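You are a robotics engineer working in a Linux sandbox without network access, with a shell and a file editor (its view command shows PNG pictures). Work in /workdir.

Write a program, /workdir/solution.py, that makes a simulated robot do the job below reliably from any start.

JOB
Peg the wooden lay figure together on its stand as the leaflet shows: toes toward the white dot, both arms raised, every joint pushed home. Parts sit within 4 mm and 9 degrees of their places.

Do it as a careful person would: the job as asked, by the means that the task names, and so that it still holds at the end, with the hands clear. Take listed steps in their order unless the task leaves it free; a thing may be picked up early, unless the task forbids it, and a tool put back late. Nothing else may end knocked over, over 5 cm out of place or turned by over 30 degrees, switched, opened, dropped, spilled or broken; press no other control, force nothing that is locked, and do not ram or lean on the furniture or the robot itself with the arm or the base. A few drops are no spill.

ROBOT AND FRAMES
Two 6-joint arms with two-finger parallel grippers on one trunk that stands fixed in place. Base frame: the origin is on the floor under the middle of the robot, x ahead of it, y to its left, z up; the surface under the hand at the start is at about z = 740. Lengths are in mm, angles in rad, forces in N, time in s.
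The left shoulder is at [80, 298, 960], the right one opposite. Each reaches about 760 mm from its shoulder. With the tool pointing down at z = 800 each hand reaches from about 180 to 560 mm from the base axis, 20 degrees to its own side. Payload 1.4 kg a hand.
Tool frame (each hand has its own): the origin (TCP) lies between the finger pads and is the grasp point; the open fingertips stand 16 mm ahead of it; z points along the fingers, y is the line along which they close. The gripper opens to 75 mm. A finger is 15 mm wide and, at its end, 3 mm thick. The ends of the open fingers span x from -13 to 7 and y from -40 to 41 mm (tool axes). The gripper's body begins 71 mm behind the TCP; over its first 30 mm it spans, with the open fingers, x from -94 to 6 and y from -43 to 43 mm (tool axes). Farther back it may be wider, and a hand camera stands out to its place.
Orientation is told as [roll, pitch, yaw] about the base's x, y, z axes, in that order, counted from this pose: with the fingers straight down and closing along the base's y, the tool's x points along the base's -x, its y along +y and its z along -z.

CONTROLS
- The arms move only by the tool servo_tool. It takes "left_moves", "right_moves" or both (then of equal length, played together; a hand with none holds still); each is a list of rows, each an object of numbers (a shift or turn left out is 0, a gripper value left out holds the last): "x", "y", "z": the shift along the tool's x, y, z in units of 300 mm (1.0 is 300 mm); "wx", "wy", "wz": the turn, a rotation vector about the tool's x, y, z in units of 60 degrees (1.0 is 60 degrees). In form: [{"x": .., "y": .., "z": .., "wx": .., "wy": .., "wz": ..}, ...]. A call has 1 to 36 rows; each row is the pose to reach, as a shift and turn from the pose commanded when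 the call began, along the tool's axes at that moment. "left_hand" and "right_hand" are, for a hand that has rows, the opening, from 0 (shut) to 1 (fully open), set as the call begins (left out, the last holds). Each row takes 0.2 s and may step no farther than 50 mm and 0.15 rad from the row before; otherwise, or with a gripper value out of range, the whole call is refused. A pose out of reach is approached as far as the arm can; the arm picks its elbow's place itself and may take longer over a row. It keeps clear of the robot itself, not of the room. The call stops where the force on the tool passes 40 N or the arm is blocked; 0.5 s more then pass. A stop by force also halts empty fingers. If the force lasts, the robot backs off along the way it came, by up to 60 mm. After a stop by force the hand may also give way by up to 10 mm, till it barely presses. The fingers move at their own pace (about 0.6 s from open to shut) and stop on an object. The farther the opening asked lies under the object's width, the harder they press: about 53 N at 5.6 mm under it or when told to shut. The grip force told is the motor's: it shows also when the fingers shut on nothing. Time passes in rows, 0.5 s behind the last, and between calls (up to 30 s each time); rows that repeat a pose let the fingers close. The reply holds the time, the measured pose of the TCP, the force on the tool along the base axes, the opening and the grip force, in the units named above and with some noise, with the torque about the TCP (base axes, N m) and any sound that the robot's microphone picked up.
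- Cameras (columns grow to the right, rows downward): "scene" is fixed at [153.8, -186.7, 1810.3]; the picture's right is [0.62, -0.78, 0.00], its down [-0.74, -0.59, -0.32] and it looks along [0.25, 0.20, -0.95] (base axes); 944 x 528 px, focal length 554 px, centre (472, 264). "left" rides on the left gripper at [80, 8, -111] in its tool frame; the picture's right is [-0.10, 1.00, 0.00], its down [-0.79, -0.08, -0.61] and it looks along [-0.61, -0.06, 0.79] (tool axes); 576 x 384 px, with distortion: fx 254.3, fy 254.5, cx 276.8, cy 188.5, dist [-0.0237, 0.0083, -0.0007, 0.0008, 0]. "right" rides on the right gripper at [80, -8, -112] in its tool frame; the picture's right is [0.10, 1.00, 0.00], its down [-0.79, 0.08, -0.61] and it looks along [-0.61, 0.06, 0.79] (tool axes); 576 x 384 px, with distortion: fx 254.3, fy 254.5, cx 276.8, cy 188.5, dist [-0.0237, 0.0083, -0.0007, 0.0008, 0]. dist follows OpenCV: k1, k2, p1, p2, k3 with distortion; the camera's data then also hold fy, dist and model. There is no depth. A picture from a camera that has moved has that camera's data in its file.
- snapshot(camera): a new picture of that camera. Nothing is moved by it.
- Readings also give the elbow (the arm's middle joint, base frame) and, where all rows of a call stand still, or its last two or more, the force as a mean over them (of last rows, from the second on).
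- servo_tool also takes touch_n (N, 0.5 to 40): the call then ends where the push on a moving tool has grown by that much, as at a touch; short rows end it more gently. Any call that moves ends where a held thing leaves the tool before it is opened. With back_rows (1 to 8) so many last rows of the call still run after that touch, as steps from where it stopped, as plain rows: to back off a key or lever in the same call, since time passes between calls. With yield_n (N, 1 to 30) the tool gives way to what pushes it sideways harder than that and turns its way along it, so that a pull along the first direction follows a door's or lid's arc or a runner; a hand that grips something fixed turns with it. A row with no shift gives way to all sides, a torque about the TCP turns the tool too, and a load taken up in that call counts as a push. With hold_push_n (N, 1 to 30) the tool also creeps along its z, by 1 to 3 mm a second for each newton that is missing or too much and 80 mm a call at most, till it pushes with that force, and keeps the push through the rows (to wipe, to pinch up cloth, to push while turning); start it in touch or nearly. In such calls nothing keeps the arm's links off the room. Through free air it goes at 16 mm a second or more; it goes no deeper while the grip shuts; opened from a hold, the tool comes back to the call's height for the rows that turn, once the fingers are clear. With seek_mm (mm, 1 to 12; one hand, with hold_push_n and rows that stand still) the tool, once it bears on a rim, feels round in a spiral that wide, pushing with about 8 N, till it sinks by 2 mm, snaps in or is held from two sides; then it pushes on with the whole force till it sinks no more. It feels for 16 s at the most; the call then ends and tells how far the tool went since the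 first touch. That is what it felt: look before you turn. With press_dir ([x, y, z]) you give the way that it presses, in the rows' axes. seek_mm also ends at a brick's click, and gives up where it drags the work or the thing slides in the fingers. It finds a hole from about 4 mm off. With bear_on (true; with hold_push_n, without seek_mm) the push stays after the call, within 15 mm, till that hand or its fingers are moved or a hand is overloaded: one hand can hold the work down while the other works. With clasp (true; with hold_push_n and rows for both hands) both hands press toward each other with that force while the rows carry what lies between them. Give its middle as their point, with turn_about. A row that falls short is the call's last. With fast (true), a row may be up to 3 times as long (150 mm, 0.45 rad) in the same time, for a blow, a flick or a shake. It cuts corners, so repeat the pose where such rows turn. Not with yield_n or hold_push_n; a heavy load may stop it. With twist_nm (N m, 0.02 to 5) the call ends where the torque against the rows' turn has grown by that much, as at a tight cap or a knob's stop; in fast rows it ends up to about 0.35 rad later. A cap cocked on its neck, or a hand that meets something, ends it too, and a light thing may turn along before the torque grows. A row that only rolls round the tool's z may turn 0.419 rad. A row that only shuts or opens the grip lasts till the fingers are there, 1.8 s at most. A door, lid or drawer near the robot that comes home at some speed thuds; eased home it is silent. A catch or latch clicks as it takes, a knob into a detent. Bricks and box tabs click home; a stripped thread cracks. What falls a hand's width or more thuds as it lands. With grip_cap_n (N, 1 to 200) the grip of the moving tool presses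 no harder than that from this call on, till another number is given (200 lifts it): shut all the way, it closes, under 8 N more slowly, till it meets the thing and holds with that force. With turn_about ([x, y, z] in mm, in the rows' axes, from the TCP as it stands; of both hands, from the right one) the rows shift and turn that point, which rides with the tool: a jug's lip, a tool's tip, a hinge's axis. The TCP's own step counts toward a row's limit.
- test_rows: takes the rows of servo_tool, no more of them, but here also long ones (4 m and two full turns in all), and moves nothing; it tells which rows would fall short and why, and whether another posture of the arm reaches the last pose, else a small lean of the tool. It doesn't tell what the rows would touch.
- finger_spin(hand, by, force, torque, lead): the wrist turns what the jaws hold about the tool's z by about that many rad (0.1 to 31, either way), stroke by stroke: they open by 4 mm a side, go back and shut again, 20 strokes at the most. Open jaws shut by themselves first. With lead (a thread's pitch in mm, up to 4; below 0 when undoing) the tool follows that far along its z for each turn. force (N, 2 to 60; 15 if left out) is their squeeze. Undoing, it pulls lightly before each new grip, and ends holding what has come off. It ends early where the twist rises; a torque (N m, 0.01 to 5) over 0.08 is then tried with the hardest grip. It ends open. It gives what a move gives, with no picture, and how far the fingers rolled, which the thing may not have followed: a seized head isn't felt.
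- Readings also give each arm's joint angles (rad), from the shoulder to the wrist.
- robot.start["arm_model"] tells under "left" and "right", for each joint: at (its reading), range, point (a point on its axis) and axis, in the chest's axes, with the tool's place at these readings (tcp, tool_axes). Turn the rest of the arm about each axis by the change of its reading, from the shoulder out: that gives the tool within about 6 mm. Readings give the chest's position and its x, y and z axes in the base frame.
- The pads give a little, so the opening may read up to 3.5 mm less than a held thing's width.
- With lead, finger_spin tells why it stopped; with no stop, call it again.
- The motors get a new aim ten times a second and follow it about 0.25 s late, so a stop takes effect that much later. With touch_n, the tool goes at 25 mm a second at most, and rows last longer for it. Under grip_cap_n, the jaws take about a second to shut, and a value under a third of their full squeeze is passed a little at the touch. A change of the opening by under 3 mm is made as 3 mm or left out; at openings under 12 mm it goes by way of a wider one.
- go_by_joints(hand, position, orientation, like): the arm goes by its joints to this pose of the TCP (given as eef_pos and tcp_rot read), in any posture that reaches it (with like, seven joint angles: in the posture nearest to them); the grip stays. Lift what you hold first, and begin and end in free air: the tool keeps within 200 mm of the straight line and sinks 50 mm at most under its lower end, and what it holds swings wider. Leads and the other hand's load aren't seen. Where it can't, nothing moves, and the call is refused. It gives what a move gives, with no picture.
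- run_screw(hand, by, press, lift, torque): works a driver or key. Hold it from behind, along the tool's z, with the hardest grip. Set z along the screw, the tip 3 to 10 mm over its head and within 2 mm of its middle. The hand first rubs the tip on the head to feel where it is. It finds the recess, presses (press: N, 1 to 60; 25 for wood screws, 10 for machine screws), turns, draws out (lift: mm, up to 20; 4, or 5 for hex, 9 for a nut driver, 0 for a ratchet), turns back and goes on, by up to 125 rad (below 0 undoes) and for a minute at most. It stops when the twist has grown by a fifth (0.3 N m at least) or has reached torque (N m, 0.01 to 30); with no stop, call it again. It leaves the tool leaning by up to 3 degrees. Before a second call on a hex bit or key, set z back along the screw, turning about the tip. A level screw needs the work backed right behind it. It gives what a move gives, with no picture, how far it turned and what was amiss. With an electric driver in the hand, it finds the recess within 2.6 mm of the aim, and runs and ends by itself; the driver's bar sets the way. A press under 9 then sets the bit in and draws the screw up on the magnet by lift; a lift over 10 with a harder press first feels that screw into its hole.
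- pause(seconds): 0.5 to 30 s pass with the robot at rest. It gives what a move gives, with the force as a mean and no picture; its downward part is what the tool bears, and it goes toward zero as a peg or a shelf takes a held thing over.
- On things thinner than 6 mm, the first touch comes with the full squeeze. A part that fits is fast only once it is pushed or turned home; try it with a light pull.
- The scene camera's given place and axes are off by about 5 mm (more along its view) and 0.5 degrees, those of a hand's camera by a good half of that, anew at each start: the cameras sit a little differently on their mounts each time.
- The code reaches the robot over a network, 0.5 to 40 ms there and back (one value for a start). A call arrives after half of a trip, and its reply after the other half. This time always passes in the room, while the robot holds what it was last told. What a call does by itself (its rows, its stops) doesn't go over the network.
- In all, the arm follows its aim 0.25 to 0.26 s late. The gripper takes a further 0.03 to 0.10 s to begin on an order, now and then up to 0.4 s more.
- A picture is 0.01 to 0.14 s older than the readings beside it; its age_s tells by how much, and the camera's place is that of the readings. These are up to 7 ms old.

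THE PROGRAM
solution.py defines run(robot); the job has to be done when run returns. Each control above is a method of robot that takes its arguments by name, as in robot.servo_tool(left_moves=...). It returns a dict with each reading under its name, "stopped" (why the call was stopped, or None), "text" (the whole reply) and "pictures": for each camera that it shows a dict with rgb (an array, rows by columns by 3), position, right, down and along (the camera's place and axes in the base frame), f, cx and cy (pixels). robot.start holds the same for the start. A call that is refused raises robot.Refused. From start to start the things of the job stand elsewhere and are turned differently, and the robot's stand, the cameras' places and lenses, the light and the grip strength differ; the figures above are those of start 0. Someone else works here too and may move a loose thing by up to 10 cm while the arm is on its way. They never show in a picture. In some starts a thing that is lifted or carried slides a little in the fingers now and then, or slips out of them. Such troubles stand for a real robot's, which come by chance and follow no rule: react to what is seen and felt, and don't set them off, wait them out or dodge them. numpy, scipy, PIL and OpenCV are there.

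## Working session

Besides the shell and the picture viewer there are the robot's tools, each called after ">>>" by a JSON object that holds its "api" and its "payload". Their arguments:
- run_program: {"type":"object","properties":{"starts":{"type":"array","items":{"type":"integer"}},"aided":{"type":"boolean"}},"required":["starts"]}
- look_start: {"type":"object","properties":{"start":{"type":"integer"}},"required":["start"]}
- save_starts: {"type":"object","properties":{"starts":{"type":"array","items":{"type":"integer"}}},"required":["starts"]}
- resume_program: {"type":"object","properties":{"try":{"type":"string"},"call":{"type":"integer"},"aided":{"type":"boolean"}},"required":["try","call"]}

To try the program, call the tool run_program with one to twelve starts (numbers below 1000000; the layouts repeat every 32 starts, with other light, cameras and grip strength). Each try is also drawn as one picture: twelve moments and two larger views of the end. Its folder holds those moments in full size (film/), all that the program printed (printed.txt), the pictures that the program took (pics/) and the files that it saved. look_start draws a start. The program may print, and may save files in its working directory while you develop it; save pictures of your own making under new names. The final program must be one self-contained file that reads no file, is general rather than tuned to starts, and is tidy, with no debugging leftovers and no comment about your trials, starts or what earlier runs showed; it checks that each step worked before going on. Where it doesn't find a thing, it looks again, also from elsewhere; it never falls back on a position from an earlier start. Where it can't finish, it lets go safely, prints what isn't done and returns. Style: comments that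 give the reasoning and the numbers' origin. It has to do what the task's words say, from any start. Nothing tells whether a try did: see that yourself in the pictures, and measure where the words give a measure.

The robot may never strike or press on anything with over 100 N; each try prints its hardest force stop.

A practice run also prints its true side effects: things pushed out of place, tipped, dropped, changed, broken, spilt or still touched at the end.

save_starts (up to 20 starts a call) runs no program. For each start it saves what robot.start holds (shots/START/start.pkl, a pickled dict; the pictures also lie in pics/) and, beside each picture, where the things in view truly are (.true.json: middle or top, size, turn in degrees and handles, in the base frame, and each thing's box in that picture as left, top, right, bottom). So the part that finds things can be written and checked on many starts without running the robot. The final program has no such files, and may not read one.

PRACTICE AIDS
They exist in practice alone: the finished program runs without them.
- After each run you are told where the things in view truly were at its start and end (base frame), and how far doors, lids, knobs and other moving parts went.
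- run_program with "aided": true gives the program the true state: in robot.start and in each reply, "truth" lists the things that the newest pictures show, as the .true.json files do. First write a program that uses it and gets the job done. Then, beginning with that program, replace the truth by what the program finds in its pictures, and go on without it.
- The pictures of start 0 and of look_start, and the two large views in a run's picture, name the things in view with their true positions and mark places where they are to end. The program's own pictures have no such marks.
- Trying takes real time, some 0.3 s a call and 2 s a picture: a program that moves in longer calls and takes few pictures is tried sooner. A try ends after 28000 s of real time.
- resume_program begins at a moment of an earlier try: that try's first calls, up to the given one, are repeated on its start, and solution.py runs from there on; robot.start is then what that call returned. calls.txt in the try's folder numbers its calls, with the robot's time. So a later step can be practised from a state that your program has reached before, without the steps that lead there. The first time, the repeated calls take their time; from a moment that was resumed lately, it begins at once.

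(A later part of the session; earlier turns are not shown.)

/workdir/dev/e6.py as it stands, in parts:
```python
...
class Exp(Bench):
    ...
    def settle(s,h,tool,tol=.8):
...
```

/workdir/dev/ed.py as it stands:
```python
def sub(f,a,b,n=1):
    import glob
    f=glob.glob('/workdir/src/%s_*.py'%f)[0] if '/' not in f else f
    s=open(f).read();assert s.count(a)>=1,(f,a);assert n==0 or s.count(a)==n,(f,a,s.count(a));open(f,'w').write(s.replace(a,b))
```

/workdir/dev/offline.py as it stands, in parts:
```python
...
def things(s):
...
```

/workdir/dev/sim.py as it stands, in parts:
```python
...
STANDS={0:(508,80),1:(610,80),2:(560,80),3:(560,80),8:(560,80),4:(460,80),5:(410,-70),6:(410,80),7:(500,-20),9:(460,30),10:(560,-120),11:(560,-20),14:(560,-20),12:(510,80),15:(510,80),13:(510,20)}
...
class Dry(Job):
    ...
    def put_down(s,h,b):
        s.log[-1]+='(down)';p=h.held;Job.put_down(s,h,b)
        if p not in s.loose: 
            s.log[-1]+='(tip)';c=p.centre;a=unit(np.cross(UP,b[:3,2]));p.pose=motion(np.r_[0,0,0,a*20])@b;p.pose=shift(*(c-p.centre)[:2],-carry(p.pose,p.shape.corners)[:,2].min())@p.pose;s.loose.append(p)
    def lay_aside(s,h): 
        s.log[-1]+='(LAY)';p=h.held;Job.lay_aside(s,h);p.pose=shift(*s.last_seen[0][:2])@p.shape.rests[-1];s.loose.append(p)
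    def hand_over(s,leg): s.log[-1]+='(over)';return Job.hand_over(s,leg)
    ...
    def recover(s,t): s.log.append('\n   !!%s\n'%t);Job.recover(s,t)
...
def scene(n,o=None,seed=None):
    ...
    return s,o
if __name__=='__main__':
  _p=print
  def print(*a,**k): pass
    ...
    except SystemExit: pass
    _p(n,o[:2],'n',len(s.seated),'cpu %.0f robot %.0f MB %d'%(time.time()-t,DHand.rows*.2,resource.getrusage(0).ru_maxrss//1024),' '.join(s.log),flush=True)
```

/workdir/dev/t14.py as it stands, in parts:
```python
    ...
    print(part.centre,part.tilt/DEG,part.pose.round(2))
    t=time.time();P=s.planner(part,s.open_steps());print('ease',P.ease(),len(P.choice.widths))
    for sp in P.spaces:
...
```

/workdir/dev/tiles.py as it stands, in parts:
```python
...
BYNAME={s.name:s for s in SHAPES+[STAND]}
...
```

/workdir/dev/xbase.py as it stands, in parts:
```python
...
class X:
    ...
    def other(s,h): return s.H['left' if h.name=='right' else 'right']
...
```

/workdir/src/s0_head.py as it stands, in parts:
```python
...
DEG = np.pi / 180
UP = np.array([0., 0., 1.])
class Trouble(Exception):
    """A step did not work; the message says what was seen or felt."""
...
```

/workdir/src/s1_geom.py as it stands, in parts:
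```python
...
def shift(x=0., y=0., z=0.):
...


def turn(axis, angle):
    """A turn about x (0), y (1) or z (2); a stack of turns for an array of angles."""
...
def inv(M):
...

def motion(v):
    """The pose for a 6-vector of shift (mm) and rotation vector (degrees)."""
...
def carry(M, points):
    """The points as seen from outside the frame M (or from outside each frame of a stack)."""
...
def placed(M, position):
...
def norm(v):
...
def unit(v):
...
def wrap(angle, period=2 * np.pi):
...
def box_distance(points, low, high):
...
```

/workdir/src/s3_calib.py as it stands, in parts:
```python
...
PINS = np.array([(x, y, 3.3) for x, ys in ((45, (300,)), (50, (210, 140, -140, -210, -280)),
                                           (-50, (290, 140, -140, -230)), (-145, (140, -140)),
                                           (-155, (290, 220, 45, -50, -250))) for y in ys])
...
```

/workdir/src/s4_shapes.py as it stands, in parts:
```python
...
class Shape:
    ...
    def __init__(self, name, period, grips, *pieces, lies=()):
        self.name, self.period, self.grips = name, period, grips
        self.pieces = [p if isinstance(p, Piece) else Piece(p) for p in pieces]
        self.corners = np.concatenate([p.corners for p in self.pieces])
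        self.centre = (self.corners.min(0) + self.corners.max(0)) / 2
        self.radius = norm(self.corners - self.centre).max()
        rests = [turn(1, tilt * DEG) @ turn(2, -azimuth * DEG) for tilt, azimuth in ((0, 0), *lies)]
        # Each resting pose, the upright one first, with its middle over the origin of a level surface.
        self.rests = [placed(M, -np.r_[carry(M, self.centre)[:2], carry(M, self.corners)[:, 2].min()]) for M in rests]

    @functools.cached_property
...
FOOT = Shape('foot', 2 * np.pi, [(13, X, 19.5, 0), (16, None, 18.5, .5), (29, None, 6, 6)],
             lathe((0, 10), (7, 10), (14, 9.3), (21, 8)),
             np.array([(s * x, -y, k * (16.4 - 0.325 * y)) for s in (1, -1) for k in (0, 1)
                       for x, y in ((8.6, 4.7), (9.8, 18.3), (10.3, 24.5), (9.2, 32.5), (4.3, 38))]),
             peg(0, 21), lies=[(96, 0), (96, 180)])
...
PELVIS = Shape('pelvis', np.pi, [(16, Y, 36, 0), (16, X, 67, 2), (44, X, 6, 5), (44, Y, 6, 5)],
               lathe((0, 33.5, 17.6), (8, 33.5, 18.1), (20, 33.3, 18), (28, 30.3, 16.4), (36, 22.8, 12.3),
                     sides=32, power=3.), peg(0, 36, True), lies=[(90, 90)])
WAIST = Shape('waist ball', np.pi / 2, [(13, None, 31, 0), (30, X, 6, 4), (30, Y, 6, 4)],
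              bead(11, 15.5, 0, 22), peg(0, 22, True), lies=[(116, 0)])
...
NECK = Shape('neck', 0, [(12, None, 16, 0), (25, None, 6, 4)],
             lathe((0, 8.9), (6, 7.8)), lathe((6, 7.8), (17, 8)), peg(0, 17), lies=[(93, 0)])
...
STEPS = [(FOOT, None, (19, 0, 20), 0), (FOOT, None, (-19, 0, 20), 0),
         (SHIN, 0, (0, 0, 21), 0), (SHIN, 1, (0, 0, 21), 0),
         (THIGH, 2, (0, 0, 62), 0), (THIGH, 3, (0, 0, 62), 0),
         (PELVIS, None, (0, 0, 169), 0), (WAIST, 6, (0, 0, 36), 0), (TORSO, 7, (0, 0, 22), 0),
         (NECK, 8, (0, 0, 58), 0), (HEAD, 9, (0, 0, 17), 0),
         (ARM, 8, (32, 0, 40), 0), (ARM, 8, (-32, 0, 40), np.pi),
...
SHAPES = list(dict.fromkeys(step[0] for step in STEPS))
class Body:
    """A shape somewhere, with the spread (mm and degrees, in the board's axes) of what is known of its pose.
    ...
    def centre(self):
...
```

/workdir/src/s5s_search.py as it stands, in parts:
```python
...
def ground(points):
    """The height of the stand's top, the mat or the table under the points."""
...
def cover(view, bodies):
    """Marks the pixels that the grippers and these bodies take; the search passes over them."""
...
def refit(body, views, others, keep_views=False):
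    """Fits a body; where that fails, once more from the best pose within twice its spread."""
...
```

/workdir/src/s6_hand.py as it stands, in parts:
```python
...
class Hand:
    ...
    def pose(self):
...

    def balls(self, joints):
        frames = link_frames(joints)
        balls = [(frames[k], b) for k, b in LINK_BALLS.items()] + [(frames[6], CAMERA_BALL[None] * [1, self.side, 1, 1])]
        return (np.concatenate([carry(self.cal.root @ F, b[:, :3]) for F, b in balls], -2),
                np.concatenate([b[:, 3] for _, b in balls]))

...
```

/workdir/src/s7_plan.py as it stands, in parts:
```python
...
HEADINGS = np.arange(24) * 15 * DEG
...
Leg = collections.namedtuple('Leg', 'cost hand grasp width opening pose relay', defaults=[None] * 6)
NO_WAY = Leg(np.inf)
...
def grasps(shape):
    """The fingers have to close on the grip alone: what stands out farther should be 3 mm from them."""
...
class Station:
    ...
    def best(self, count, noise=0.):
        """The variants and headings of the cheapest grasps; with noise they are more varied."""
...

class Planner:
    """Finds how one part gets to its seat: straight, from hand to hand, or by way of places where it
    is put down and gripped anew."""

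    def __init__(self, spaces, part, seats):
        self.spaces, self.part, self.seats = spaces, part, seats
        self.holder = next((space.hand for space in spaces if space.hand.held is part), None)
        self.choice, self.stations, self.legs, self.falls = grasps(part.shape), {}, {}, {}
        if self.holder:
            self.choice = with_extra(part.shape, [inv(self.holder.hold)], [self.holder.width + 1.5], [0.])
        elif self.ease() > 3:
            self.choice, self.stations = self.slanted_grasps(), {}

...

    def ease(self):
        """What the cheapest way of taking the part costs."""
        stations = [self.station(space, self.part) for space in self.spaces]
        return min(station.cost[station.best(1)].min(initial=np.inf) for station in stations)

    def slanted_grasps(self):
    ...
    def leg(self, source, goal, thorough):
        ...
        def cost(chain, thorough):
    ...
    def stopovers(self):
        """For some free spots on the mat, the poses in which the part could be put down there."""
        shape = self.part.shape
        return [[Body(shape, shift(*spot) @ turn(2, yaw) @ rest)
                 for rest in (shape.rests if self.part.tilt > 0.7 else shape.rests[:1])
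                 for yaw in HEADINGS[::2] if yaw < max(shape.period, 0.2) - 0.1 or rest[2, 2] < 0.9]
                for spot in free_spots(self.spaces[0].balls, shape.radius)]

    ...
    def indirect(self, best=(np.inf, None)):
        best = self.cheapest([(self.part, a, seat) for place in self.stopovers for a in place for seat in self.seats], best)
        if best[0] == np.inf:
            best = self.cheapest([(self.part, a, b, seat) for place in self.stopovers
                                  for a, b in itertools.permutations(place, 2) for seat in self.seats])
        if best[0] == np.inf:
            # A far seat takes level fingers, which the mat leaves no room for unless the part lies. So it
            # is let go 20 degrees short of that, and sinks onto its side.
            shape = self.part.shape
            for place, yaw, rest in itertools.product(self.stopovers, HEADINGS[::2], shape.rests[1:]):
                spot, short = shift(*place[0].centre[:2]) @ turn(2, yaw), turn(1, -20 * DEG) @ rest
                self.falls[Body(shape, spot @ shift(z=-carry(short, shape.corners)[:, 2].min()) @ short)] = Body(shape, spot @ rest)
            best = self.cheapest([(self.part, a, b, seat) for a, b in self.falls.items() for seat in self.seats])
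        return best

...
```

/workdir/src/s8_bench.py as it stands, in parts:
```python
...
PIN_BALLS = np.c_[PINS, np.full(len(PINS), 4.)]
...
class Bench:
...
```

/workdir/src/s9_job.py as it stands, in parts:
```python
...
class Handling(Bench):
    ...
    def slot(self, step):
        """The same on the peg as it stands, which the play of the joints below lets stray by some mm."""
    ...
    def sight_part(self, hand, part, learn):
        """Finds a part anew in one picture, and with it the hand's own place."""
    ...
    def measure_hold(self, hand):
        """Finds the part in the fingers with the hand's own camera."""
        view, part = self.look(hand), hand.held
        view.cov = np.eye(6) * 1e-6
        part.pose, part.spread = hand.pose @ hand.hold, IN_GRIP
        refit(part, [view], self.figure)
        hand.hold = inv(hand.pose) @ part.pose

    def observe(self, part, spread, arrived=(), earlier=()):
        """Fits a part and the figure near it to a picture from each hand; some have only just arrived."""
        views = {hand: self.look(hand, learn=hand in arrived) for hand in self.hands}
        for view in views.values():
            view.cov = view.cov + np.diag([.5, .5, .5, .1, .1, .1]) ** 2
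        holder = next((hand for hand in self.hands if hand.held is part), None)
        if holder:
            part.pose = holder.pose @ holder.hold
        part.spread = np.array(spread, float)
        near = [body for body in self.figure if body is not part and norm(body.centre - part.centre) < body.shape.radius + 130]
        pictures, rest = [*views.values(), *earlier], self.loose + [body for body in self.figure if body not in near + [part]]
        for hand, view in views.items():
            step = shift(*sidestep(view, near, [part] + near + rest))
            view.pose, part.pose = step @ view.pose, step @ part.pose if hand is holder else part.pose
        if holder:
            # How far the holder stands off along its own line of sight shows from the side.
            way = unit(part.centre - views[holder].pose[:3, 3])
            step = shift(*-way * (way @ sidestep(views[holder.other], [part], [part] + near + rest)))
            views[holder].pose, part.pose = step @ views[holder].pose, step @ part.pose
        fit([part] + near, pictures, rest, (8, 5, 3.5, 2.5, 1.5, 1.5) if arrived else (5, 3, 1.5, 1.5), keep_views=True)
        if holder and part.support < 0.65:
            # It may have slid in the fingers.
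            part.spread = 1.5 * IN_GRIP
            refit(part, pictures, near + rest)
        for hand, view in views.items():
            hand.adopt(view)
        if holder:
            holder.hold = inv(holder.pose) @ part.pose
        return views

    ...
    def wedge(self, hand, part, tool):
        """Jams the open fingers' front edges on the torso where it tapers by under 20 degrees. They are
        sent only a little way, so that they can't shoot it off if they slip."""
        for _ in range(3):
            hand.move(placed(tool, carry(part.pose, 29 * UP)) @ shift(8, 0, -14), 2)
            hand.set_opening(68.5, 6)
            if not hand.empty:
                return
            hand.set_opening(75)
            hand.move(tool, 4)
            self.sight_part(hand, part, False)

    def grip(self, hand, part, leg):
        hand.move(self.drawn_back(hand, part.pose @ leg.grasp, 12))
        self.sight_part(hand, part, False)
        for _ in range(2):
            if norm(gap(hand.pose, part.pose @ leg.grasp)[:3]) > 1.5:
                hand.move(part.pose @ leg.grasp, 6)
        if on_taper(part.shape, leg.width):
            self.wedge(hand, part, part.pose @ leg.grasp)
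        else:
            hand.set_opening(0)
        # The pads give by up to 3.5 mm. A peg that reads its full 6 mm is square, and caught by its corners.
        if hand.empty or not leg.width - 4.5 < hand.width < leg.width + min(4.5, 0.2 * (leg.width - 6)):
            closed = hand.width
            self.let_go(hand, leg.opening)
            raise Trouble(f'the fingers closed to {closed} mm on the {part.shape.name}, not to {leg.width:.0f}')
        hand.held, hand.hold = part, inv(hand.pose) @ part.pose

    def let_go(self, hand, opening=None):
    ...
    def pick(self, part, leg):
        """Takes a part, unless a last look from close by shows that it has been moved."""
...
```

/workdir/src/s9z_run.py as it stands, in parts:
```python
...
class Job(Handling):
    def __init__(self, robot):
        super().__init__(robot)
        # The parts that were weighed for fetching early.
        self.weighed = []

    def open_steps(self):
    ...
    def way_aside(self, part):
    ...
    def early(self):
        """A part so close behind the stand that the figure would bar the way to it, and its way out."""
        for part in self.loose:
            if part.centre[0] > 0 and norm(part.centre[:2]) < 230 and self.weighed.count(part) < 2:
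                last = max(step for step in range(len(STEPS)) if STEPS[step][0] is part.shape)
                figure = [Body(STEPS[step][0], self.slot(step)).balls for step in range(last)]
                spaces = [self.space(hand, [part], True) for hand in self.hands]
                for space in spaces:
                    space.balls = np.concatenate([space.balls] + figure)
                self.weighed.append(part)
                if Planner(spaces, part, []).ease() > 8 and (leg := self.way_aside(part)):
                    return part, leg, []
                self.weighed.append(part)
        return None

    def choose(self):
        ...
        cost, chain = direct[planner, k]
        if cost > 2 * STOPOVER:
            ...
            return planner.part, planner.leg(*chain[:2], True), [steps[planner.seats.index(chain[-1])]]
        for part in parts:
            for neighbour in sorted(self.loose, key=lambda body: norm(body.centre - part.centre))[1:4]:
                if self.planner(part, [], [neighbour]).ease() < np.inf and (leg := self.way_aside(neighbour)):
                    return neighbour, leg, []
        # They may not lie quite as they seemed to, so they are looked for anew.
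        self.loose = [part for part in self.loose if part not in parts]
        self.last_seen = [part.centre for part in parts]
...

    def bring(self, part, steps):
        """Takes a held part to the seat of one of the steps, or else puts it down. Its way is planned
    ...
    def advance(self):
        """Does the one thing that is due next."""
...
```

```bash
cd /workdir; cp -r src dev/src_old6; cat > /tmp/e1.py <<'EOF'
exec(open('/workdir/dev/ed.py').read())
sub('s6','''    def balls(self, joints):
        frames''','''    def note_hold(self):
        """Notes how the held part lies in the fingers. The waist ball's outline tells too little of
        its turn, but the pads have set its square peg parallel to them."""
        self.hold = inv(self.pose) @ self.held.pose
        if self.held.shape is WAIST and self.width < 8:
            self.hold = self.hold @ turn(2, wrap(np.arctan2(self.hold[1, 1], self.hold[1, 0]), np.pi / 2))
            self.held.pose = self.pose @ self.hold

    def balls(self, joints):
        frames''')
sub('s9','''        refit(part, [view], self.figure)
        hand.hold = inv(hand.pose) @ part.pose
''','''        refit(part, [view], self.figure)
        hand.note_hold()
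''')
sub('s9','''            holder.hold = inv(holder.pose) @ part.pose
''','''            holder.note_hold()
''')
sub('s9','''        hand.held, hand.hold = part, inv(hand.pose) @ part.pose
''','''        hand.held = part
        hand.note_hold()
''')
sub('s9','''        self.sight_part(hand, part, False)
        for _ in range(2):
            if norm(gap''','''        self.sight_part(hand, part, False)
        if part.support < 0.3 and part.points > 30 and not hand.other.held:
            self.let_go(hand, leg.opening)
            raise Trouble(f'the {part.shape.name} is no longer there')
        for _ in range(2):
            if norm(gap''')
EOF
python3 /tmp/e1.py; grep -n "def wrap" -A4 src/s1_geom.py; cat dev/offline.py; cat src/s5_fit.py | sed -n 1,134p
```

```text
67:def wrap(angle, period=2 * np.pi):
68-    return (angle + period / 2) % period - period / 2
69-
70-
71-def grid(*axes):
exec(open('/workdir/dev/lib.py').read())
import json
def things(s):
    seen={}
    for c in ['scene','left','right']:
        for t in json.load(open('/workdir/shots/%d/pics/000_%s.true.json'%(s,c)))['things']: seen[(t['name'],tuple(t['centre']))]=t
    return list(seen.values())
class FakeRobot:
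    start=pickle.load(open('/workdir/shots/0/start.pkl','rb'))
def fake_hands(sx,sy):
    H=[Hand(FakeRobot,n) for n in SIDE]
    for h in H: h.cal.first_root=shift(60-sx,300*h.side-sy,960-751)
    return H
def slot_poses():
    F=turn(2,-np.pi/2);P=[]
    for sh,par,off,yaw in STEPS: P.append((F if par is None else P[par])@shift(*off)@turn(2,yaw))
    return F,P
# ---------------------------------------------------------------------------------------------
# Fitting shapes to pictures by their outlines
# ---------------------------------------------------------------------------------------------

def outline(view, body, spacing):
    """Points (own frame) on the outline of the body's pieces, their outward normals in the picture,
    and the number of the piece that each lies on."""
    found = []
    for k, piece in enumerate(body.shape.pieces):
        uv = view.project(carry(body.pose, piece.corners))
        a = cv2.convexHull(uv.astype(np.float32), returnPoints=False)[:, 0]
        b = np.roll(a, -1)
        sides = uv[b] - uv[a]
        run = np.r_[0, np.cumsum(norm(sides))]
        count = int(np.clip(run[-1] / spacing, 8, 150))
        at = (np.arange(count) + 0.5) * run[-1] / count
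        side = np.clip(np.searchsorted(run, at) - 1, 0, len(a) - 1)
        t = ((at - run[side]) / np.maximum(np.diff(run)[side], 1e-9))[:, None]
        found.append((piece.corners[a[side]] * (1 - t) + piece.corners[b[side]] * t,
                      unit(sides[side, ::-1] * [1, -1]), np.full(count, k)))
    return [np.concatenate(column) for column in zip(*found)]


def in_sight(view, points, finish, others, own=None, pieces=None):
    """Which outline points nothing hides, and which of them have no wood of a part right behind."""
    eye = view.pose[:3, 3]
    seen = view.inside(view.project(points), 3) & (view.local(points)[:, 2] > 30)
    clear = np.ones(len(points), bool)
    rays = unit(points - eye)
    for body in others:
        if norm(np.cross(rays, body.centre - eye)).min() > body.shape.radius + 2:
            continue
        back = inv(body.pose)
        own_eye, own_points = carry(back, eye), carry(back, points)
        for k, piece in enumerate(body.shape.pieces):
            at = piece.crossing(own_eye, own_points, 0.4 if body is own else 1.)
            if body is own:
                at[pieces == k] = np.inf
            seen &= at > 1
            if piece.finish == WOOD:
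                clear &= np.isinf(at) | (finish != WOOD)
    return seen, seen & clear


def visible_outline(view, body, others, spacing=2.5):
    """The part of the body's outline that should show as an edge: points, normals and finishes."""
    points, normals, pieces = outline(view, body, spacing)
    finish = np.array([p.finish for p in body.shape.pieces])[pieces]
    around = [body] + [b for b in others if b is not body] + view.screens
    keep = in_sight(view, carry(body.pose, points), finish, around, body, pieces)[1]
    return points[keep], normals[keep], finish[keep]


def edge_profiles(view, uv, normals, reach):
    """The strength of edges along each normal, and the offsets (pixels) that it is given for. A change
    of colour counts more than one of brightness, which a shadow makes too."""
    offsets = np.arange(-reach - 1, reach + 1.01, 0.5)
    profile = sample(view.smooth, uv[:, None] + offsets[:, None] * normals[:, None])
    change = (profile[:, 2:] - profile[:, :-2]) * np.sqrt(80 / (profile.mean((1, 2), keepdims=True) + 10))
    grey = change.mean(2, keepdims=True)
    return np.sqrt(grey[..., 0] ** 2 + 4 * ((change - grey) ** 2).sum(2)), offsets[1:-1]


def find_edges(view, uv, normals, reach):
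    """How far (pixels) along each normal the best edge lies, and its strength."""
    strength, offsets = edge_profiles(view, uv, normals, reach)
    return peak_offset(strength * np.exp(-(offsets / (2 * reach)) ** 2), offsets)


def sidestep(view, bodies, others):
    """The shift of a camera, up to 5 mm across its view, that puts the most of some outlines on edges.
    A fit that sets out farther off may take one side of a peg for the other."""
    steps = grid(*[np.arange(-5, 5.1, .5)] * 2, [0])
    score = np.full(len(steps), 100.)
    for body in bodies:
        if view.shows(body.centre, body.shape.radius):
            points, normals, _ = visible_outline(view, body, others)
            if len(points) > 5:
                local = view.local(carry(body.pose, points))
                strength, offsets = edge_profiles(view, view.pixels(local), normals, 14)
                slide = -np.einsum('ni,nij->nj', normals, view.flow(local)) @ steps.T
                at = np.interp(slide, offsets, range(len(offsets))).round().astype(int)
                score += np.sqrt(np.take_along_axis(strength, at, 1)).sum(0)
    return view.pose[:3, :3] @ steps[np.argmax(score * (1 - 0.01 * norm(steps)))]


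def fit(bodies, views, others=(), reaches=(5, 3.5, 2.5, 1.5, 1.5), keep_views=False):
    """Moves the bodies and the views, each within its spread, until the outlines lie on edges.

    Each body gets its support (the share of its visible outline that lies on an edge) and the number
    of points that this rests on."""
    things = list(bodies) + list(views)
    starts = [thing.pose for thing in things]
    axes = [np.kron(np.eye(2), body.pose[:3, :3]) / body.spread[:, None] for body in bodies]
    priors = [A.T @ A for A in axes] + [np.linalg.inv(view.cov) for view in views]
    for reach in reaches:
        H = block_diag(*priors)
        pull = np.concatenate([P @ gap(thing.pose, start) for P, thing, start in zip(priors, things, starts)])
        hits = [[np.zeros(0, bool)] for _ in bodies]
        for (i, body), (j, view) in itertools.product(enumerate(bodies), enumerate(views, len(bodies))):
            if not view.shows(body.centre, body.shape.radius):
                continue
            points, normals, _ = visible_outline(view, body, list(bodies) + list(others))
            if len(points) < 6:
                continue
            local = view.local(carry(body.pose, points))
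            uv = view.pixels(local)
            miss, strength = find_edges(view, uv, normals, reach)
            # Neighbouring points share their errors, hence the factor; an edge on the ground has a shadow.
            weight = (strength > 4) * (abs(miss) < reach) / (3 * ((0.1 + 0.15 * reach) ** 2 + miss ** 2))
            weight *= np.where(carry(body.pose, points)[:, 2] < 1.5, 0.3, 1)
            push = np.einsum('ni,nij->nj', normals, view.flow(local)) @ view.pose[:3, :3].T @ body.pose[:3, :3]
            J = np.c_[push, np.cross(points, push) * DEG, np.einsum('ni,nij->nj', normals, view.own_flow(local))]
            # An outline may come out 2 % or 0.3 pixels too large or small; that says little about distance.
            swell = np.c_[0.02 * ((uv - view.project(body.centre)) * normals).sum(1), np.full(len(uv), 0.3)]
            weighed = J.T * weight
            weighed -= weighed @ swell @ np.linalg.solve(swell.T * weight @ swell + np.eye(2), swell.T * weight)
            at = np.r_[6 * i:6 * i + 6, 6 * j:6 * j + 6]
            H[np.ix_(at, at)] += weighed @ J
            pull[at] += weighed @ miss
            hits[i].append((strength > 4) & (abs(miss) < 0.8))
        cov = np.linalg.inv(H)
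        for thing, step in zip(things, (cov @ pull).reshape(-1, 6)):
            thing.pose = thing.pose @ motion(step)
    for i, body in enumerate(bodies):
        found = np.concatenate(hits[i])
        body.support, body.points = found.sum() / (len(found) + 5), len(found)
    for j, view in enumerate(views, len(bodies)):
        if keep_views:
            view.cov = cov[6 * j:6 * j + 6, 6 * j:6 * j + 6]
        else:
            view.pose = starts[j]
```

```bash
cd /workdir; cat > /tmp/t.py <<'EOF'
import sys;sys.argv=['x']
exec(open('/workdir/dev/sim.py').read().split("if __name__")[0])
for n in range(16):
    o=np.array([*STANDS[n],751.]);out=[]
    for t in things(n):
        if t['name'][7:] in BYNAME:
            c=np.array(t['centre'])-o
            off=not(-220<c[0]<100 and abs(c[1])<380)
            if t['tilt']>8 or off: out.append('%s(%.0f,%.0f)t%.0f%s'%(t['name'][7:],c[0],c[1],t['tilt'],'off' if off else ''))
    print(n,o[:2],' '.join(out))
print(PINS.round())
EOF
python3 /tmp/t.py; sed -n 1,266p src/s5s_search.py
```

```text
0 [508.  80.] shin(127,188)t0off
1 [610.  80.] pelvis(-236,235)t17off
2 [560.  80.] thigh(111,287)t0off pelvis(-220,-194)t0off waist ball(118,8)t0off torso(150,331)t85off neck(125,180)t0off arm(135,120)t0off hand(-108,402)t97off
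3 [560.  80.] pelvis(-220,-194)t0off arm(136,128)t0off
4 [460.  80.] shin(130,258)t0off neck(128,199)t0off forearm(110,373)t0off hand(133,306)t97off
5 [410. -70.] torso(157,309)t85off forearm(115,71)t0off hand(124,127)t0off
6 [410.  80.] thigh(140,114)t86off hand(136,204)t0off
7 [500. -20.] shin(129,92)t0off forearm(143,240)t0off
8 [560.  80.] shin(114,107)t0off torso(130,260)t0off forearm(144,16)t0off
9 [460.  30.] shin(127,88)t0off pelvis(-235,-212)t17off neck(142,234)t0off
10 [ 560. -120.] thigh(142,309)t0off thigh(129,7)t0off pelvis(-242,107)t20off
11 [560. -20.] foot(-187,383)t0off torso(140,318)t0off
12 [510.  80.] torso(136,212)t0off forearm(138,292)t0off
13 [510.  20.] arm(133,280)t0off forearm(132,134)t0off hand(143,216)t0off
14 [560. -20.] thigh(137,224)t86off hand(122,311)t0off
15 [510.  80.] foot(129,178)t0off arm(133,293)t0off
[[  45.  300.    3.]
 [  50.  210.    3.]
 [  50.  140.    3.]
 [  50. -140.    3.]
 [  50. -210.    3.]
 [  50. -280.    3.]
 [ -50.  290.    3.]
 [ -50.  140.    3.]
 [ -50. -140.    3.]
 [ -50. -230.    3.]
 [-145.  140.    3.]
 [-145. -140.    3.]
 [-155.  290.    3.]
 [-155.  220.    3.]
 [-155.   45.    3.]
 [-155.  -50.    3.]
 [-155. -250.    3.]]
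# ---------------------------------------------------------------------------------------------
# Searching for parts: likely spots on the ground, then every shape and pose at each spot
# ---------------------------------------------------------------------------------------------

# Outlines are stored for 400 directions of sight (10 degrees apart), edges for 16 directions.
SIGHTS = Rotation.from_euler('yz', np.c_[np.arccos(np.linspace(-.9975, .9975, 400)), np.arange(400) * 2.39996]).as_matrix()
EDGE_WAYS = np.c_[np.cos(np.arange(16) * np.pi / 8), np.sin(np.arange(16) * np.pi / 8)]
# What an outline point scores where the picture can't tell.
UNSEEN = 0.3
# The share of an outline that lies on edges is 0.6 to 0.95 for a part that is there, else under 0.4.
THERE = 0.5
# The leaflet is an A3 sheet that leans back; the middle of its lower edge lies near this place.
LEAFLET = shift(123, -240, TABLE_Z) @ turn(1, 30 * DEG)


def off_mat(points):
    """How far the points lie outside the mat's edge; below zero they lie on it."""
    return box_distance(points[..., :2], MAT_LOW, MAT_HIGH)


def ground(points):
    """The height of the stand's top, the mat or the table under the points."""
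    return np.where(norm(points[..., :2]) < 56, 20, np.where(off_mat(points) < 0, 0, TABLE_Z))


def cover(view, bodies):
    """Marks the pixels that the grippers and these bodies take; the search passes over them."""
    mask = np.zeros(view.rgb.shape[:2], np.uint8)
    for body in view.screens + [body for body in bodies if view.shows(body.centre, body.shape.radius)]:
        for local in (view.local(carry(body.pose, piece.corners)) for piece in body.shape.pieces):
            if (local[:, 2] > 15).sum() > 2:
                uv = np.clip(view.pixels(local[local[:, 2] > 15]), -3000, 3000)
                cv2.fillConvexPoly(mask, cv2.convexHull(uv.round().astype(np.int32)), 1)
    view.covered = cv2.dilate(mask, np.ones((3, 3), np.uint8)) > 0
    view.cache.pop('edges', None)


def edge_maps(view):
    """For each outward direction: how well (0 to 255) a pixel does as the outline of something wooden."""
    if 'edges' not in view.cache:
        image, warm = view.smooth, view.warmth
        gain = np.sqrt(80 / (image.mean(2, keepdims=True) + 10))
        dx, dy = (cv2.Sobel(image, cv2.CV_32F, *order, scale=1 / 8) * gain for order in ((1, 0), (0, 1)))
        dx, dy = (np.dstack([d.mean(2), 2 * (d - d.mean(2, keepdims=True))]) for d in (dx, dy))
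        xx, xy, yy = (dx * dx).sum(2), (dx * dy).sum(2), (dy * dy).sum(2)
        strength = np.clip((np.sqrt(xx + yy) - 2) / 6, 0, 1) / (xx + yy + 1e-3) ** 5
        maps = []
        for c, s in EDGE_WAYS.astype(np.float32):
            inner, outer = (np.roll(warm, (round(k * s), round(k * c)), (0, 1)) for k in (2, -2))
            wooden = np.clip(inner / 0.06, 0, 1) * np.clip((inner - outer + 0.12) / 0.06, 0, 1)
            edges = (255 * wooden * strength * (c * c * xx + 2 * c * s * xy + s * s * yy) ** 5).astype(np.uint8)
            wide = cv2.dilate(edges, np.ones((3, 3), np.uint8))
            maps.append(np.pad(np.where(view.covered, np.uint8(255 * UNSEEN), cv2.blur(wide, (3, 3))), 1,
                               constant_values=255 * UNSEEN))
        view.cache['edges'] = np.array(maps)
    return view.cache['edges']


@functools.cache
def template(shape, k):
    """32 points of the shape's outline and their normals, as seen along one of the SIGHTS."""
    right, down, along = SIGHTS[k].T
    view = View(dict(rgb=np.zeros((400, 400, 0)), f=600, cx=200, cy=200, right=right, down=down, along=along,
                     position=shape.centre - 250 * along))
    points, normals, _ = visible_outline(view, Body(shape, np.eye(4)), [], 4)
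    return np.c_[points, normals @ [right, down]][np.linspace(0, len(points) - 1, 32).round().astype(int)]


def scores(shape, poses, shifts, views):
    """How well (0 to 1) the outline lies on edges, for each pose moved by each shift."""
    found = []
    for view in views:
        local = inv(view.pose) @ poses
        centres = carry(local, shape.centre[None])[:, 0]
        sights = (np.einsum('nji,nj->ni', local[:, :3, :3], centres) @ SIGHTS[:, :, 2].T).argmax(1)
        outlines = np.array([template(shape, k) for k in sights])
        points = carry(local, outlines[..., :3])
        uv = view.pixels(points)
        normals = view.pixels(points + outlines[..., 3:] @ np.swapaxes(local[:, :3, :3], 1, 2)) - uv
        ways = np.round(np.arctan2(normals[..., 1], normals[..., 0]) * 8 / np.pi).astype(int) % 16
        # The maps have a frame of one pixel, which stands for all that lies outside the picture.
        flow = np.dstack([view.flow(points.reshape(-1, 3)) @ view.pose[:3, :3].T, uv.reshape(-1, 2) + 1.5])
        moves = np.c_[shifts, np.ones(len(shifts))].T.astype(np.float32)
        u, v = (np.clip(flow[:, i].astype(np.float32) @ moves, 0, view.size[i] + 1).astype(np.int32) for i in (0, 1))
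        maps = edge_maps(view)
        hits = maps.take((ways.reshape(-1, 1).astype(np.int32) * maps.shape[1] + v) * maps.shape[2] + u)
        found.append(hits.reshape(len(poses), 32, -1).sum(1, np.uint16) / (32 * 255))
    # Another part may hide this one in some pictures.
    return np.sort(found, 0)[len(found) // 4:].mean(0)


def best_of(shape, poses, shifts, views):
    table = scores(shape, poses, shifts, views)
    k, j = np.unravel_index(table.argmax(), table.shape)
    return table[k, j], shift(*shifts[j]) @ poses[k]


def scatter_search(body, views):
    """Tries random poses within the body's spread, ever closer to the best: a wider catch than fit() has."""
    random = np.random.default_rng(0)
    for scale in (1, 0.5, 0.25):
        turns, shifts = (random.normal(size=(count, 6)) * body.spread * scale for count in (120, 100))
        turns[0] = turns[:, :3] = shifts[0] = 0
        poses = shift(*body.centre) @ motion(turns) @ shift(*-body.centre) @ body.pose
        body.pose = best_of(body.shape, poses, shifts[:, :3], views)[1]


def refit(body, views, others, keep_views=False):
    """Fits a body; where that fails, once more from the best pose within twice its spread."""
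    before, wide = body.pose, Body(body.shape, body.pose, 2 * body.spread)
    fit([body], views, others)
    if body.support < 0.65:
        scatter_search(wide, views)
        wide.spread = body.spread
        fit([wide], views, [other for other in others if other is not body])
        if wide.support > body.support + 0.1:
            body.pose = wide.pose
    fit([body], views, others, (2.5, 1.5), keep_views)
    if not body.shape.period:
        body.pose = body.pose @ turn(2, -gap(before, body.pose)[5] * DEG)


def find_leaflet(views):
    """The leaflet's pose, by the step from white to not white along its lower and side edges."""
    rim = np.array([(0, y, 0, 0, 0, 1) for y in range(-195, 196, 30)] +
                   [(0, s * 210, z, 0, -s, 0) for z in range(10, 130, 15) for s in (1, -1)])
    points = np.r_[rim[:, :3] + 3 * rim[:, 3:], rim[:, :3] - 3 * rim[:, 3:]]
    whites = [np.where(view.covered, np.nan, np.log(view.smooth.min(2) + 10)) for view in views]
    best = np.zeros(3)
    for steps in ((6, 8, 2.5), (1.5, 1, .5)):
        options = best + grid(range(-4, 5), range(-14, 15), range(-3, 4)) * steps
        poses = placed(turn(2, options[:, 2] * DEG), LEAFLET[:3, 3] + options * [1, 1, 0]) @ placed(LEAFLET, 0)
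        contrast = 0
        for view, white in zip(views, whites):
            uv = view.project(carry(poses, points))
            inner, outer = np.split(np.where(view.inside(uv), sample(white, uv), np.nan), 2, 1)
            contrast = contrast + np.nansum(np.clip(inner - outer, -.5, .5), 1)
        best = options[contrast.argmax()]
    return poses[contrast.argmax()]


def find_dot(views):
    """The direction from the rod to the white dot, which lies 46 mm out on the stand's dark top."""
    ways = np.arange(180) * 2 * DEG
    ring = np.c_[46 * np.cos(ways), 46 * np.sin(ways), np.full(180, 20)][None]
    near = [view for view in views if view.shows(20 * UP, -50)]
    light = np.median([sample(view.smooth, view.project(ring))[0].min(1) for view in near] or [0 * ways], 0)
    if light.max() < 1.8 * np.median(light) + 1:
        return None
    return np.angle(np.exp(1j * ways)[light > (light.max() + np.median(light)) / 2].sum())


def leaflet_box(pose, front=4, side=4):
    """The room that the leaflet and its prop take, with a margin: a frame and two corners in it."""
    return inv(pose), np.array([-front, -210 - side, -10]), np.array([150, 210 + side, 300 + front])


def likely_spots(views):
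    """Places, 3 mm apart, where the ground looks unlike its surroundings in most pictures."""
    xs, ys = np.arange(-290, 271, 3.), np.arange(-520, 521, 3.)
    plane = grid(xs, ys, [0.]).reshape(len(xs), len(ys), 3)
    plane[..., 2] = ground(plane)
    edge, odd = off_mat(plane), []

    def blur(values, where, mm):
        return cv2.GaussianBlur(values * where, (0, 0), mm / 3) / (cv2.GaussianBlur(where * 1., (0, 0), mm / 3) + 1e-3)

    for view in views:
        eye, uv = view.pose[:3, 3], view.project(plane)
        seen = view.inside(uv, 2) & (view.local(plane)[..., 2] > 30) & (norm(plane - eye) < 520)
        seen &= sample(cv2.dilate(view.covered.astype(np.uint8), np.ones((5, 5), np.uint8)), uv) == 0
        table = seen & (edge > 3) & (off_mat(eye + (plane - eye) * eye[2] / (eye[2] - TABLE_Z)) > 3)
        # On the mat a part shows by its colour, on the table by its shading, which the grain lacks.
        light = np.log(sample(view.smooth, uv).mean(2) + 10)
        unlike = np.where(table, abs(light - blur(light, table, 14)) / 0.2, (sample(view.warmth, uv) + 0.02) / 0.15)
        odd.append(np.where(seen, blur(np.clip(unlike, 0, 1), table | seen & (edge < -3), 5), np.inf))
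    count = np.isfinite(odd).sum(0)
    odd = np.take_along_axis(np.sort(odd, 0), count[None] // 3, 0)[0]
    return plane[cv2.dilate(((count > 1) & (odd > 0.25)).astype(np.uint8), np.ones((5, 5), np.uint8)) > 0]


@functools.cache
def resting_poses(shape, lying):
    """The ways of standing, or else of lying, on level ground, with yaws so close that no end is 3.5 mm off."""
    poses = []
    for rest in shape.rests[1:] if lying else shape.rests[:1]:
        period = 2 * np.pi if rest[2, 2] < 0.9 else shape.period
        count = int(np.ceil(period * shape.radius / 7)) or 1
        poses.append(turn(2, np.arange(count) * period / count) @ rest)
    return np.concatenate(poses)


def nearest_views(views, point, count):
    """The closest pictures that show a point."""
    near = [view for view in views if view.shows(point, -12) and not view.covered[tuple(view.project(point)[::-1].astype(int))]]
    return sorted(near, key=lambda view: norm(view.pose[:3, 3] - point))[:count]


def guesses(shapes, spots, views, fallen):
    """For each shape, stance and 36 mm square of spots, the best pose there as (score, body)."""
    squares = np.unique(spots[:, :2] // 36, axis=0, return_inverse=True)[1].ravel()
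    for square in np.unique(squares):
        some = spots[squares == square]
        middle = some.mean(0)
        near = nearest_views(views, middle + 15 * UP, 5)
        for shape, lying in itertools.product(shapes if len(near) > 1 else (), range(1 + fallen)):
            poses = resting_poses(shape, lying)
            stances = [(poses, some, (2, 2, .6, 1, 1, 6), 0.03 * lying)]
            # A wide part on the mat's edge leans by about 17 degrees, with its outer end on the table.
            brink = some[(off_mat(some) > -3) & (off_mat(some) < shape.radius)]
            if fallen and len(brink) and shape.radius > 26:
                outward = np.r_[middle[:2] - np.clip(middle[:2], MAT_LOW + 60, MAT_HIGH - 60), 0]
                outward = np.sign(outward) * (abs(outward) == abs(outward).max())
                stances.append((motion(np.r_[0, 0, 0, 17 * np.cross(UP, outward)]) @ poses,
                                np.c_[brink[:, :2], -np.tan(17 * DEG) * off_mat(brink)], (3, 3, 2, 6, 6, 8), 0.03 * lying + 0.05))
            for poses, places, spread, doubt in stances:
                score, pose = best_of(shape, shift(*middle) @ poses, places - middle, near)
                if score > 0.33:
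                    yield score - doubt, Body(shape, pose, spread, doubt)


def overlap(a, b):
    return norm(a.centre - b.centre) < a.shape.radius + b.shape.radius and \
        (cdist(a.balls[:, :3], b.balls[:, :3]) < a.balls[:, 3:] + b.balls[:, 3] - 5).any()


def find_parts(wanted, views, known, spots, fallen, enough):
    """Looks for the wanted shapes (as often as each is listed) at the spots that known bodies leave free.

    The best guesses are fitted in turn. One with enough support is taken at once unless a rival at
    its place explains more; the others are returned as well, the best first."""
    wanted, found, doubtful = list(wanted), [], []
    for view in views:
        cover(view, [body for body in known if body.shape is not STAND])
    low = np.concatenate([body.balls[body.balls[:, 2] < 50] for body in known])
    spots = spots[(cdist(spots[:, :2], low[:, :2]) > low[:, 3]).all(1)]
    queue = sorted(guesses(list(dict.fromkeys(wanted)), spots, views, fallen), key=lambda guess: -guess[0])

    def possible(body):
        return body.shape in wanted and not any(overlap(body, other) for other in known + found)

    for _ in range(12 + 2 * len(wanted)):
        queue = [guess for guess in queue if possible(guess[1])]
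        if not queue:
            break
        rivals = [guess for guess in queue if guess[0] > 0.75 * queue[0][0] and
                  norm(guess[1].centre - queue[0][1].centre) < 25][:3 + fallen]
        queue = [guess for guess in queue if guess not in rivals]
        for _, body in rivals:
            near = nearest_views(views, body.centre, 6)
            if near:
                scatter_search(body, near)
                fit([body], near, known + found, (3.5, 2.5, 1.5, 1.5))
        best = max((body for _, body in rivals), key=merit)
        if best.support > enough and possible(best):
            found.append(best)
            wanted.remove(best.shape)
        else:
            doubtful.append(best)
    return found, sorted(filter(possible, doubtful), key=merit, reverse=True)


def merit(body):
    return (body.support - body.doubt - 0.4) * np.sqrt(body.points)
```

```bash
cd /workdir; cat > /tmp/e2.py <<'EOF'
exec(open('/workdir/dev/ed.py').read())
sub('s7','''    def ease(self):
        """What the cheapest way of taking the part costs."""
        stations = [self.station(space, self.part) for space in self.spaces]
        return min(station.cost[station.best(1)].min(initial=np.inf) for station in stations)
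''','''    def easiest(self):
        """The cheapest way of taking the part, no matter where it can go from there."""
        stations = [self.station(space, self.part) for space in self.spaces]
        legs = [Leg(station.cost[k, a], station.hand, station.grasps[k, a], station.widths[k], station.openings[k, a])
                for station in stations for k, a in zip(*station.best(1))]
        return min(legs, key=lambda leg: leg.cost, default=NO_WAY)
''')
sub('s7','self.ease() > 3','self.easiest().cost > 3')
sub('s7','''            # A far seat takes level fingers, which the mat leaves no room for unless the part lies. So it
            # is let go 20 degrees short of that, and sinks onto its side.
            shape = self.part.shape
            for place, yaw, rest in itertools.product(self.stopovers, HEADINGS[::2], shape.rests[1:]):
                spot, short = shift(*place[0].centre[:2]) @ turn(2, yaw), turn(1, -20 * DEG) @ rest
                self.falls[Body(shape, spot @ shift(z=-carry(short, shape.corners)[:, 2].min()) @ short)] = Body(shape, spot @ rest)
            best''','''            shape = self.part.shape
            for place, yaw, poses in itertools.product(self.stopovers, HEADINGS[::2], sinkings(shape)):
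                short, rest = (Body(shape, shift(*place[0].centre[:2]) @ turn(2, yaw) @ shape.lowered(M)) for M in poses)
                self.falls[short] = rest
            best''')
sub('s7','''class Planner:
''','''def sinkings(shape):
    """The mat leaves level fingers no room, so they can't turn a part all the way. These are poses short
    of that, each with the one that the part sinks into when let go: onto its side, or upright if it is squat."""
    found = [(turn(1, -20 * DEG) @ rest, rest) for rest in shape.rests[1:]]
    if shape in (FOOT, PELVIS, WAIST, NECK):
        uprights = [turn(1, -np.arccos(rest[2, 2])) @ rest for rest in shape.rests[1:]]
        found += [(turn(1, lean * DEG) @ upright, upright) for upright in uprights for lean in (22, 32)]
    return found


class Planner:
''')
sub('s4','''        rests = [turn(1, tilt * DEG) @ turn(2, -azimuth * DEG) for tilt, azimuth in ((0, 0), *lies)]
        # Each resting pose, the upright one first, with its middle over the origin of a level surface.
        self.rests = [placed(M, -np.r_[carry(M, self.centre)[:2], carry(M, self.corners)[:, 2].min()]) for M in rests]
''','''        # Each resting pose, the upright one first.
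        self.rests = [self.lowered(turn(1, tilt * DEG) @ turn(2, -azimuth * DEG)) for tilt, azimuth in ((0, 0), *lies)]

    def lowered(self, M):
        """The same turn, with the shape's middle over the origin of a level surface that it touches."""
        return shift(*-carry(M, self.centre)[:2], -carry(M, self.corners)[:, 2].min()) @ M
''')
sub('s9z','Planner(spaces, part, []).ease() > 8','Planner(spaces, part, []).easiest().cost > 8')
sub('s9z','''        for part in parts:
            for neighbour in sorted(self.loose, key=lambda body: norm(body.centre - part.centre))[1:4]:
                if self.planner(part, [], [neighbour]).ease() < np.inf and (leg := self.way_aside(neighbour)):
                    return neighbour, leg, []
        # They may not lie quite as they seemed to, so they are looked for anew.
''','''        return self.unblock(planners, steps)

    def unblock(self, planners, steps):
        """Where no way is found, the part is shifted by any grasp, or else a neighbour that bars all of them."""
        parts = [planner.part for planner in planners]
        self.unblocked[len(self.seated)] += 1
        for part, planner in zip(parts, planners) if self.unblocked[len(self.seated)] < 6 else ():
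            if planner.easiest().hand:
                return part, planner.easiest(), steps
            for neighbour in sorted(self.loose, key=lambda body: norm(body.centre - part.centre))[1:4]:
                if self.planner(part, [], [neighbour]).easiest().hand and (leg := self.way_aside(neighbour)):
                    return neighbour, leg, []
        # They may not lie quite as they seemed to, so they are looked for anew.
''')
sub('s9z','''        # The parts that were weighed for fetching early.
        self.weighed = []
''','''        # The parts that were weighed for fetching early, and how often each step had to be unblocked.
        self.weighed, self.unblocked = [], collections.Counter()
''')
sub('/workdir/dev/sim.py',"""s.log[-1]+='(tip)';c=p.centre;a=unit(np.cross(UP,b[:3,2]));p.pose=motion(np.r_[0,0,0,a*20])@b;p.pose=shift(*(c-p.centre)[:2],-carry(p.pose,p.shape.corners)[:,2].min())@p.pose;s.loose.append(p)""",
"""s.log[-1]+='(tip)';settle(p);s.loose.append(p)""")
sub('/workdir/dev/sim.py',"""Job.lay_aside(s,h);p.pose=shift(*s.last_seen[0][:2])@p.shape.rests[-1];s.loose.append(p)""","""o=h.hold;Job.lay_aside(s,h);p.pose=shift(*s.last_seen[0][:2])@placed(h.pose@o,0);settle(p);s.loose.append(p)""")
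sub('/workdir/dev/sim.py',"""def fit(bodies""","""def settle(p):
    c=p.centre;up=p.pose[2,:3];sh=p.shape
    rests=[(r@turn(2,a))[2,:3] for r in (sh.rests[:1] if p.tilt<(.65 if sh in (FOOT,PELVIS,WAIST,NECK) else .3) else sh.rests[1:]) for a in HEADINGS if abs(wrap(a,sh.period or HEADINGS[1]))<1e-6]
    r=max(rests,key=lambda r:r@up);M=np.eye(4);M[:3,:3]=Rotation.align_vectors([up],[r])[0].as_matrix()
    p.pose=shift(c[0],c[1],ground(c))@sh.lowered(p.pose@M)
def fit(bodies""")
sub('/workdir/dev/t14.py','P.ease()','P.easiest().cost')
EOF
python3 /tmp/e2.py; grep -n "ease()" src/*; cat > dev/cover.py <<'EOF'
"""planning coverage for lying parts: cover.py zone first last"""
import sys
exec(open('/workdir/dev/sim.py').read().split("if __name__")[0])
_p=print
def print(*a,**k): pass
def case(i,zone):
    rng=np.random.default_rng(i);sh=SHAPES[i%12];n=int(rng.integers(16));s,o=scene(n)
    steps=[k for k in range(17) if STEPS[k][0] is sh];k0=steps[-1]
    for k in range(k0):
        p=[p for p in s.loose if p.shape is STEPS[k][0]][0];s.loose.remove(p);p.pose=s.slot(k);s.seated[k]=p
    p=[p for p in s.loose if p.shape is sh][0];s.loose.remove(p)
    while True:
        c=rng.uniform([115,20],[155,370]) if zone=='start' else rng.uniform([-215,-330],[90,330]) if zone=='mat' else rng.uniform([-120,-130],[130,130])
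        M=shift(*c,ground(np.r_[c,0]))@turn(2,rng.uniform(0,7))@sh.rests[rng.integers(1,len(sh.rests))];p.pose=M
        P=carry(M,sh.corners);B=p.balls
        if (ground(P)>P[:,2]+.5).any() or (norm(P[:,:2])<66).any() or ((norm(P[:,:2])<84)&(P[:,2]<8)).any(): continue
        if (box_distance(carry(s.leaflet[0],P),*s.leaflet[1:])<0).any(): continue
        O=np.concatenate([q.balls for q in s.loose+s.figure]+[PIN_BALLS])
        if (cdist(B[:,:3],O[:,:3])-B[:,3:]-O[:,3]).min()>1: break
    s.loose.append(p);s.weighed=[q for q in s.loose if q is not p]*2+[p]*2*(zone!='start')
    return s,p,n,c,k0
if __name__=='__main__':
  zone=sys.argv[1]
  for i in (range(int(sys.argv[2]),int(sys.argv[3])) if len(sys.argv)==4 else map(int,sys.argv[2].split(','))):
    s,p,n,c,k0=case(i,zone);t=time.time();yaw=np.degrees(np.arctan2(p.pose[1,2],p.pose[0,2]))
    if zone=='start' and k0:
        # the early fetch happens before the figure stands
        seated,s.seated=s.seated,{};miss=Bench.missing;Bench.missing=[]
        try:
            e=s.early()
            if e and s.pick(*e[:2]): s.bring(p,[]);s.log[-1]+='(early)'
        except Trouble as e: s.recover(e)
        s.seated=seated;Bench.missing=miss;s.weighed+=[p]*2
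    for r in range(8):
        if k0 in s.seated: break
        try: s.advance()
        except Trouble as e: s.recover(e)
        except SystemExit: break
    _p(i,'ok  ' if k0 in s.seated else 'FAIL',p.shape.name,'L%d'%n,c.round(),'yaw %.0f'%yaw,'cpu %.0f'%(time.time()-t),' '.join(s.log).replace('\n',''),flush=True)
EOF
(timeout 570 python3 dev/cover.py start 0 48 > /tmp/c1.txt 2>&1 &  timeout 570 python3 dev/cover.py mat 100 148 > /tmp/c2.txt 2>&1; wait); cut -c1-170 /tmp/c1.txt /tmp/c2.txt
```

```text
0 FAIL foot L13 [126.  34.] yaw 7 cpu 2    !!no grasp gets the foot to its place
1 ok   shin L7 [153.  70.] yaw 20 cpu 7 shinL125(down)(tip)(early) shinR83(2nd)
2 ok   thigh L13 [137.  73.] yaw 174 cpu 5 thigL-45(2nd)
3 ok   pelvis L12 [127. 130.] yaw -2 cpu 3 pelvL120(down) pelvL90
4 ok   waist ball L11 [135. 362.] yaw 32 cpu 9 torsL45(down) waisL153(over) waisR90p
5 FAIL torso L10 [147. 200.] yaw 115 cpu 1    !!no grasp gets the torso to its place
6 ok   neck L7 [129. 149.] yaw 150 cpu 22 neckL-60(down) neckR98
7 ok   head L15 [127. 117.] yaw 102 cpu 11 headL90
8 FAIL arm L11 [154. 132.] yaw -44 cpu 4    !!no grasp gets the arm to its place
9 ok   forearm L6 [144. 340.] yaw -15 cpu 2 foreL98
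10 ok   hand L12 [123. 310.] yaw 60 cpu 11 handL138(down) handL98
Traceback (most recent call last):
  File "/workdir/dev/cover.py", line 25, in <module>
    s,p,n,c,k0=case(i,zone);t=time.time();yaw=np.degrees(np.arctan2(p.pose[1,2],p.pose[0,2]))
               ~~~~^^^^^^^^
  File "/workdir/dev/cover.py", line 7, in case
    rng=np.random.default_rng(i);sh=SHAPES[i%12];n=int(rng.integers(16));s,o=scene(n)
                                    ~~~~~~^^^^^^
IndexError: list index out of range
100 ok   waist ball L12 [82. 64.] yaw -43 cpu 12 waisL149(over) waisR60p
101 ok   torso L4 [-105.  188.] yaw -123 cpu 3 torsL90p
102 ok   neck L7 [-36. 214.] yaw 119 cpu 24 neckL-60(down) neckR98
103 ok   head L8 [-147. -210.] yaw -15 cpu 1 headR83
104 FAIL arm L11 [  -4. -187.] yaw 50 cpu 3    !!no grasp gets the arm to its place
105 ok   forearm L4 [  87. -266.] yaw -157 cpu 11 foreR-60(over) foreL53
106 ok   hand L8 [-203. -249.] yaw -174 cpu 3 handL87
Traceback (most recent call last):
  File "/workdir/dev/cover.py", line 25, in <module>
    s,p,n,c,k0=case(i,zone);t=time.time();yaw=np.degrees(np.arctan2(p.pose[1,2],p.pose[0,2]))
               ~~~~^^^^^^^^
  File "/workdir/dev/cover.py", line 7, in case
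    rng=np.random.default_rng(i);sh=SHAPES[i%12];n=int(rng.integers(16));s,o=scene(n)
                                    ~~~~~~^^^^^^
IndexError: list index out of range
```

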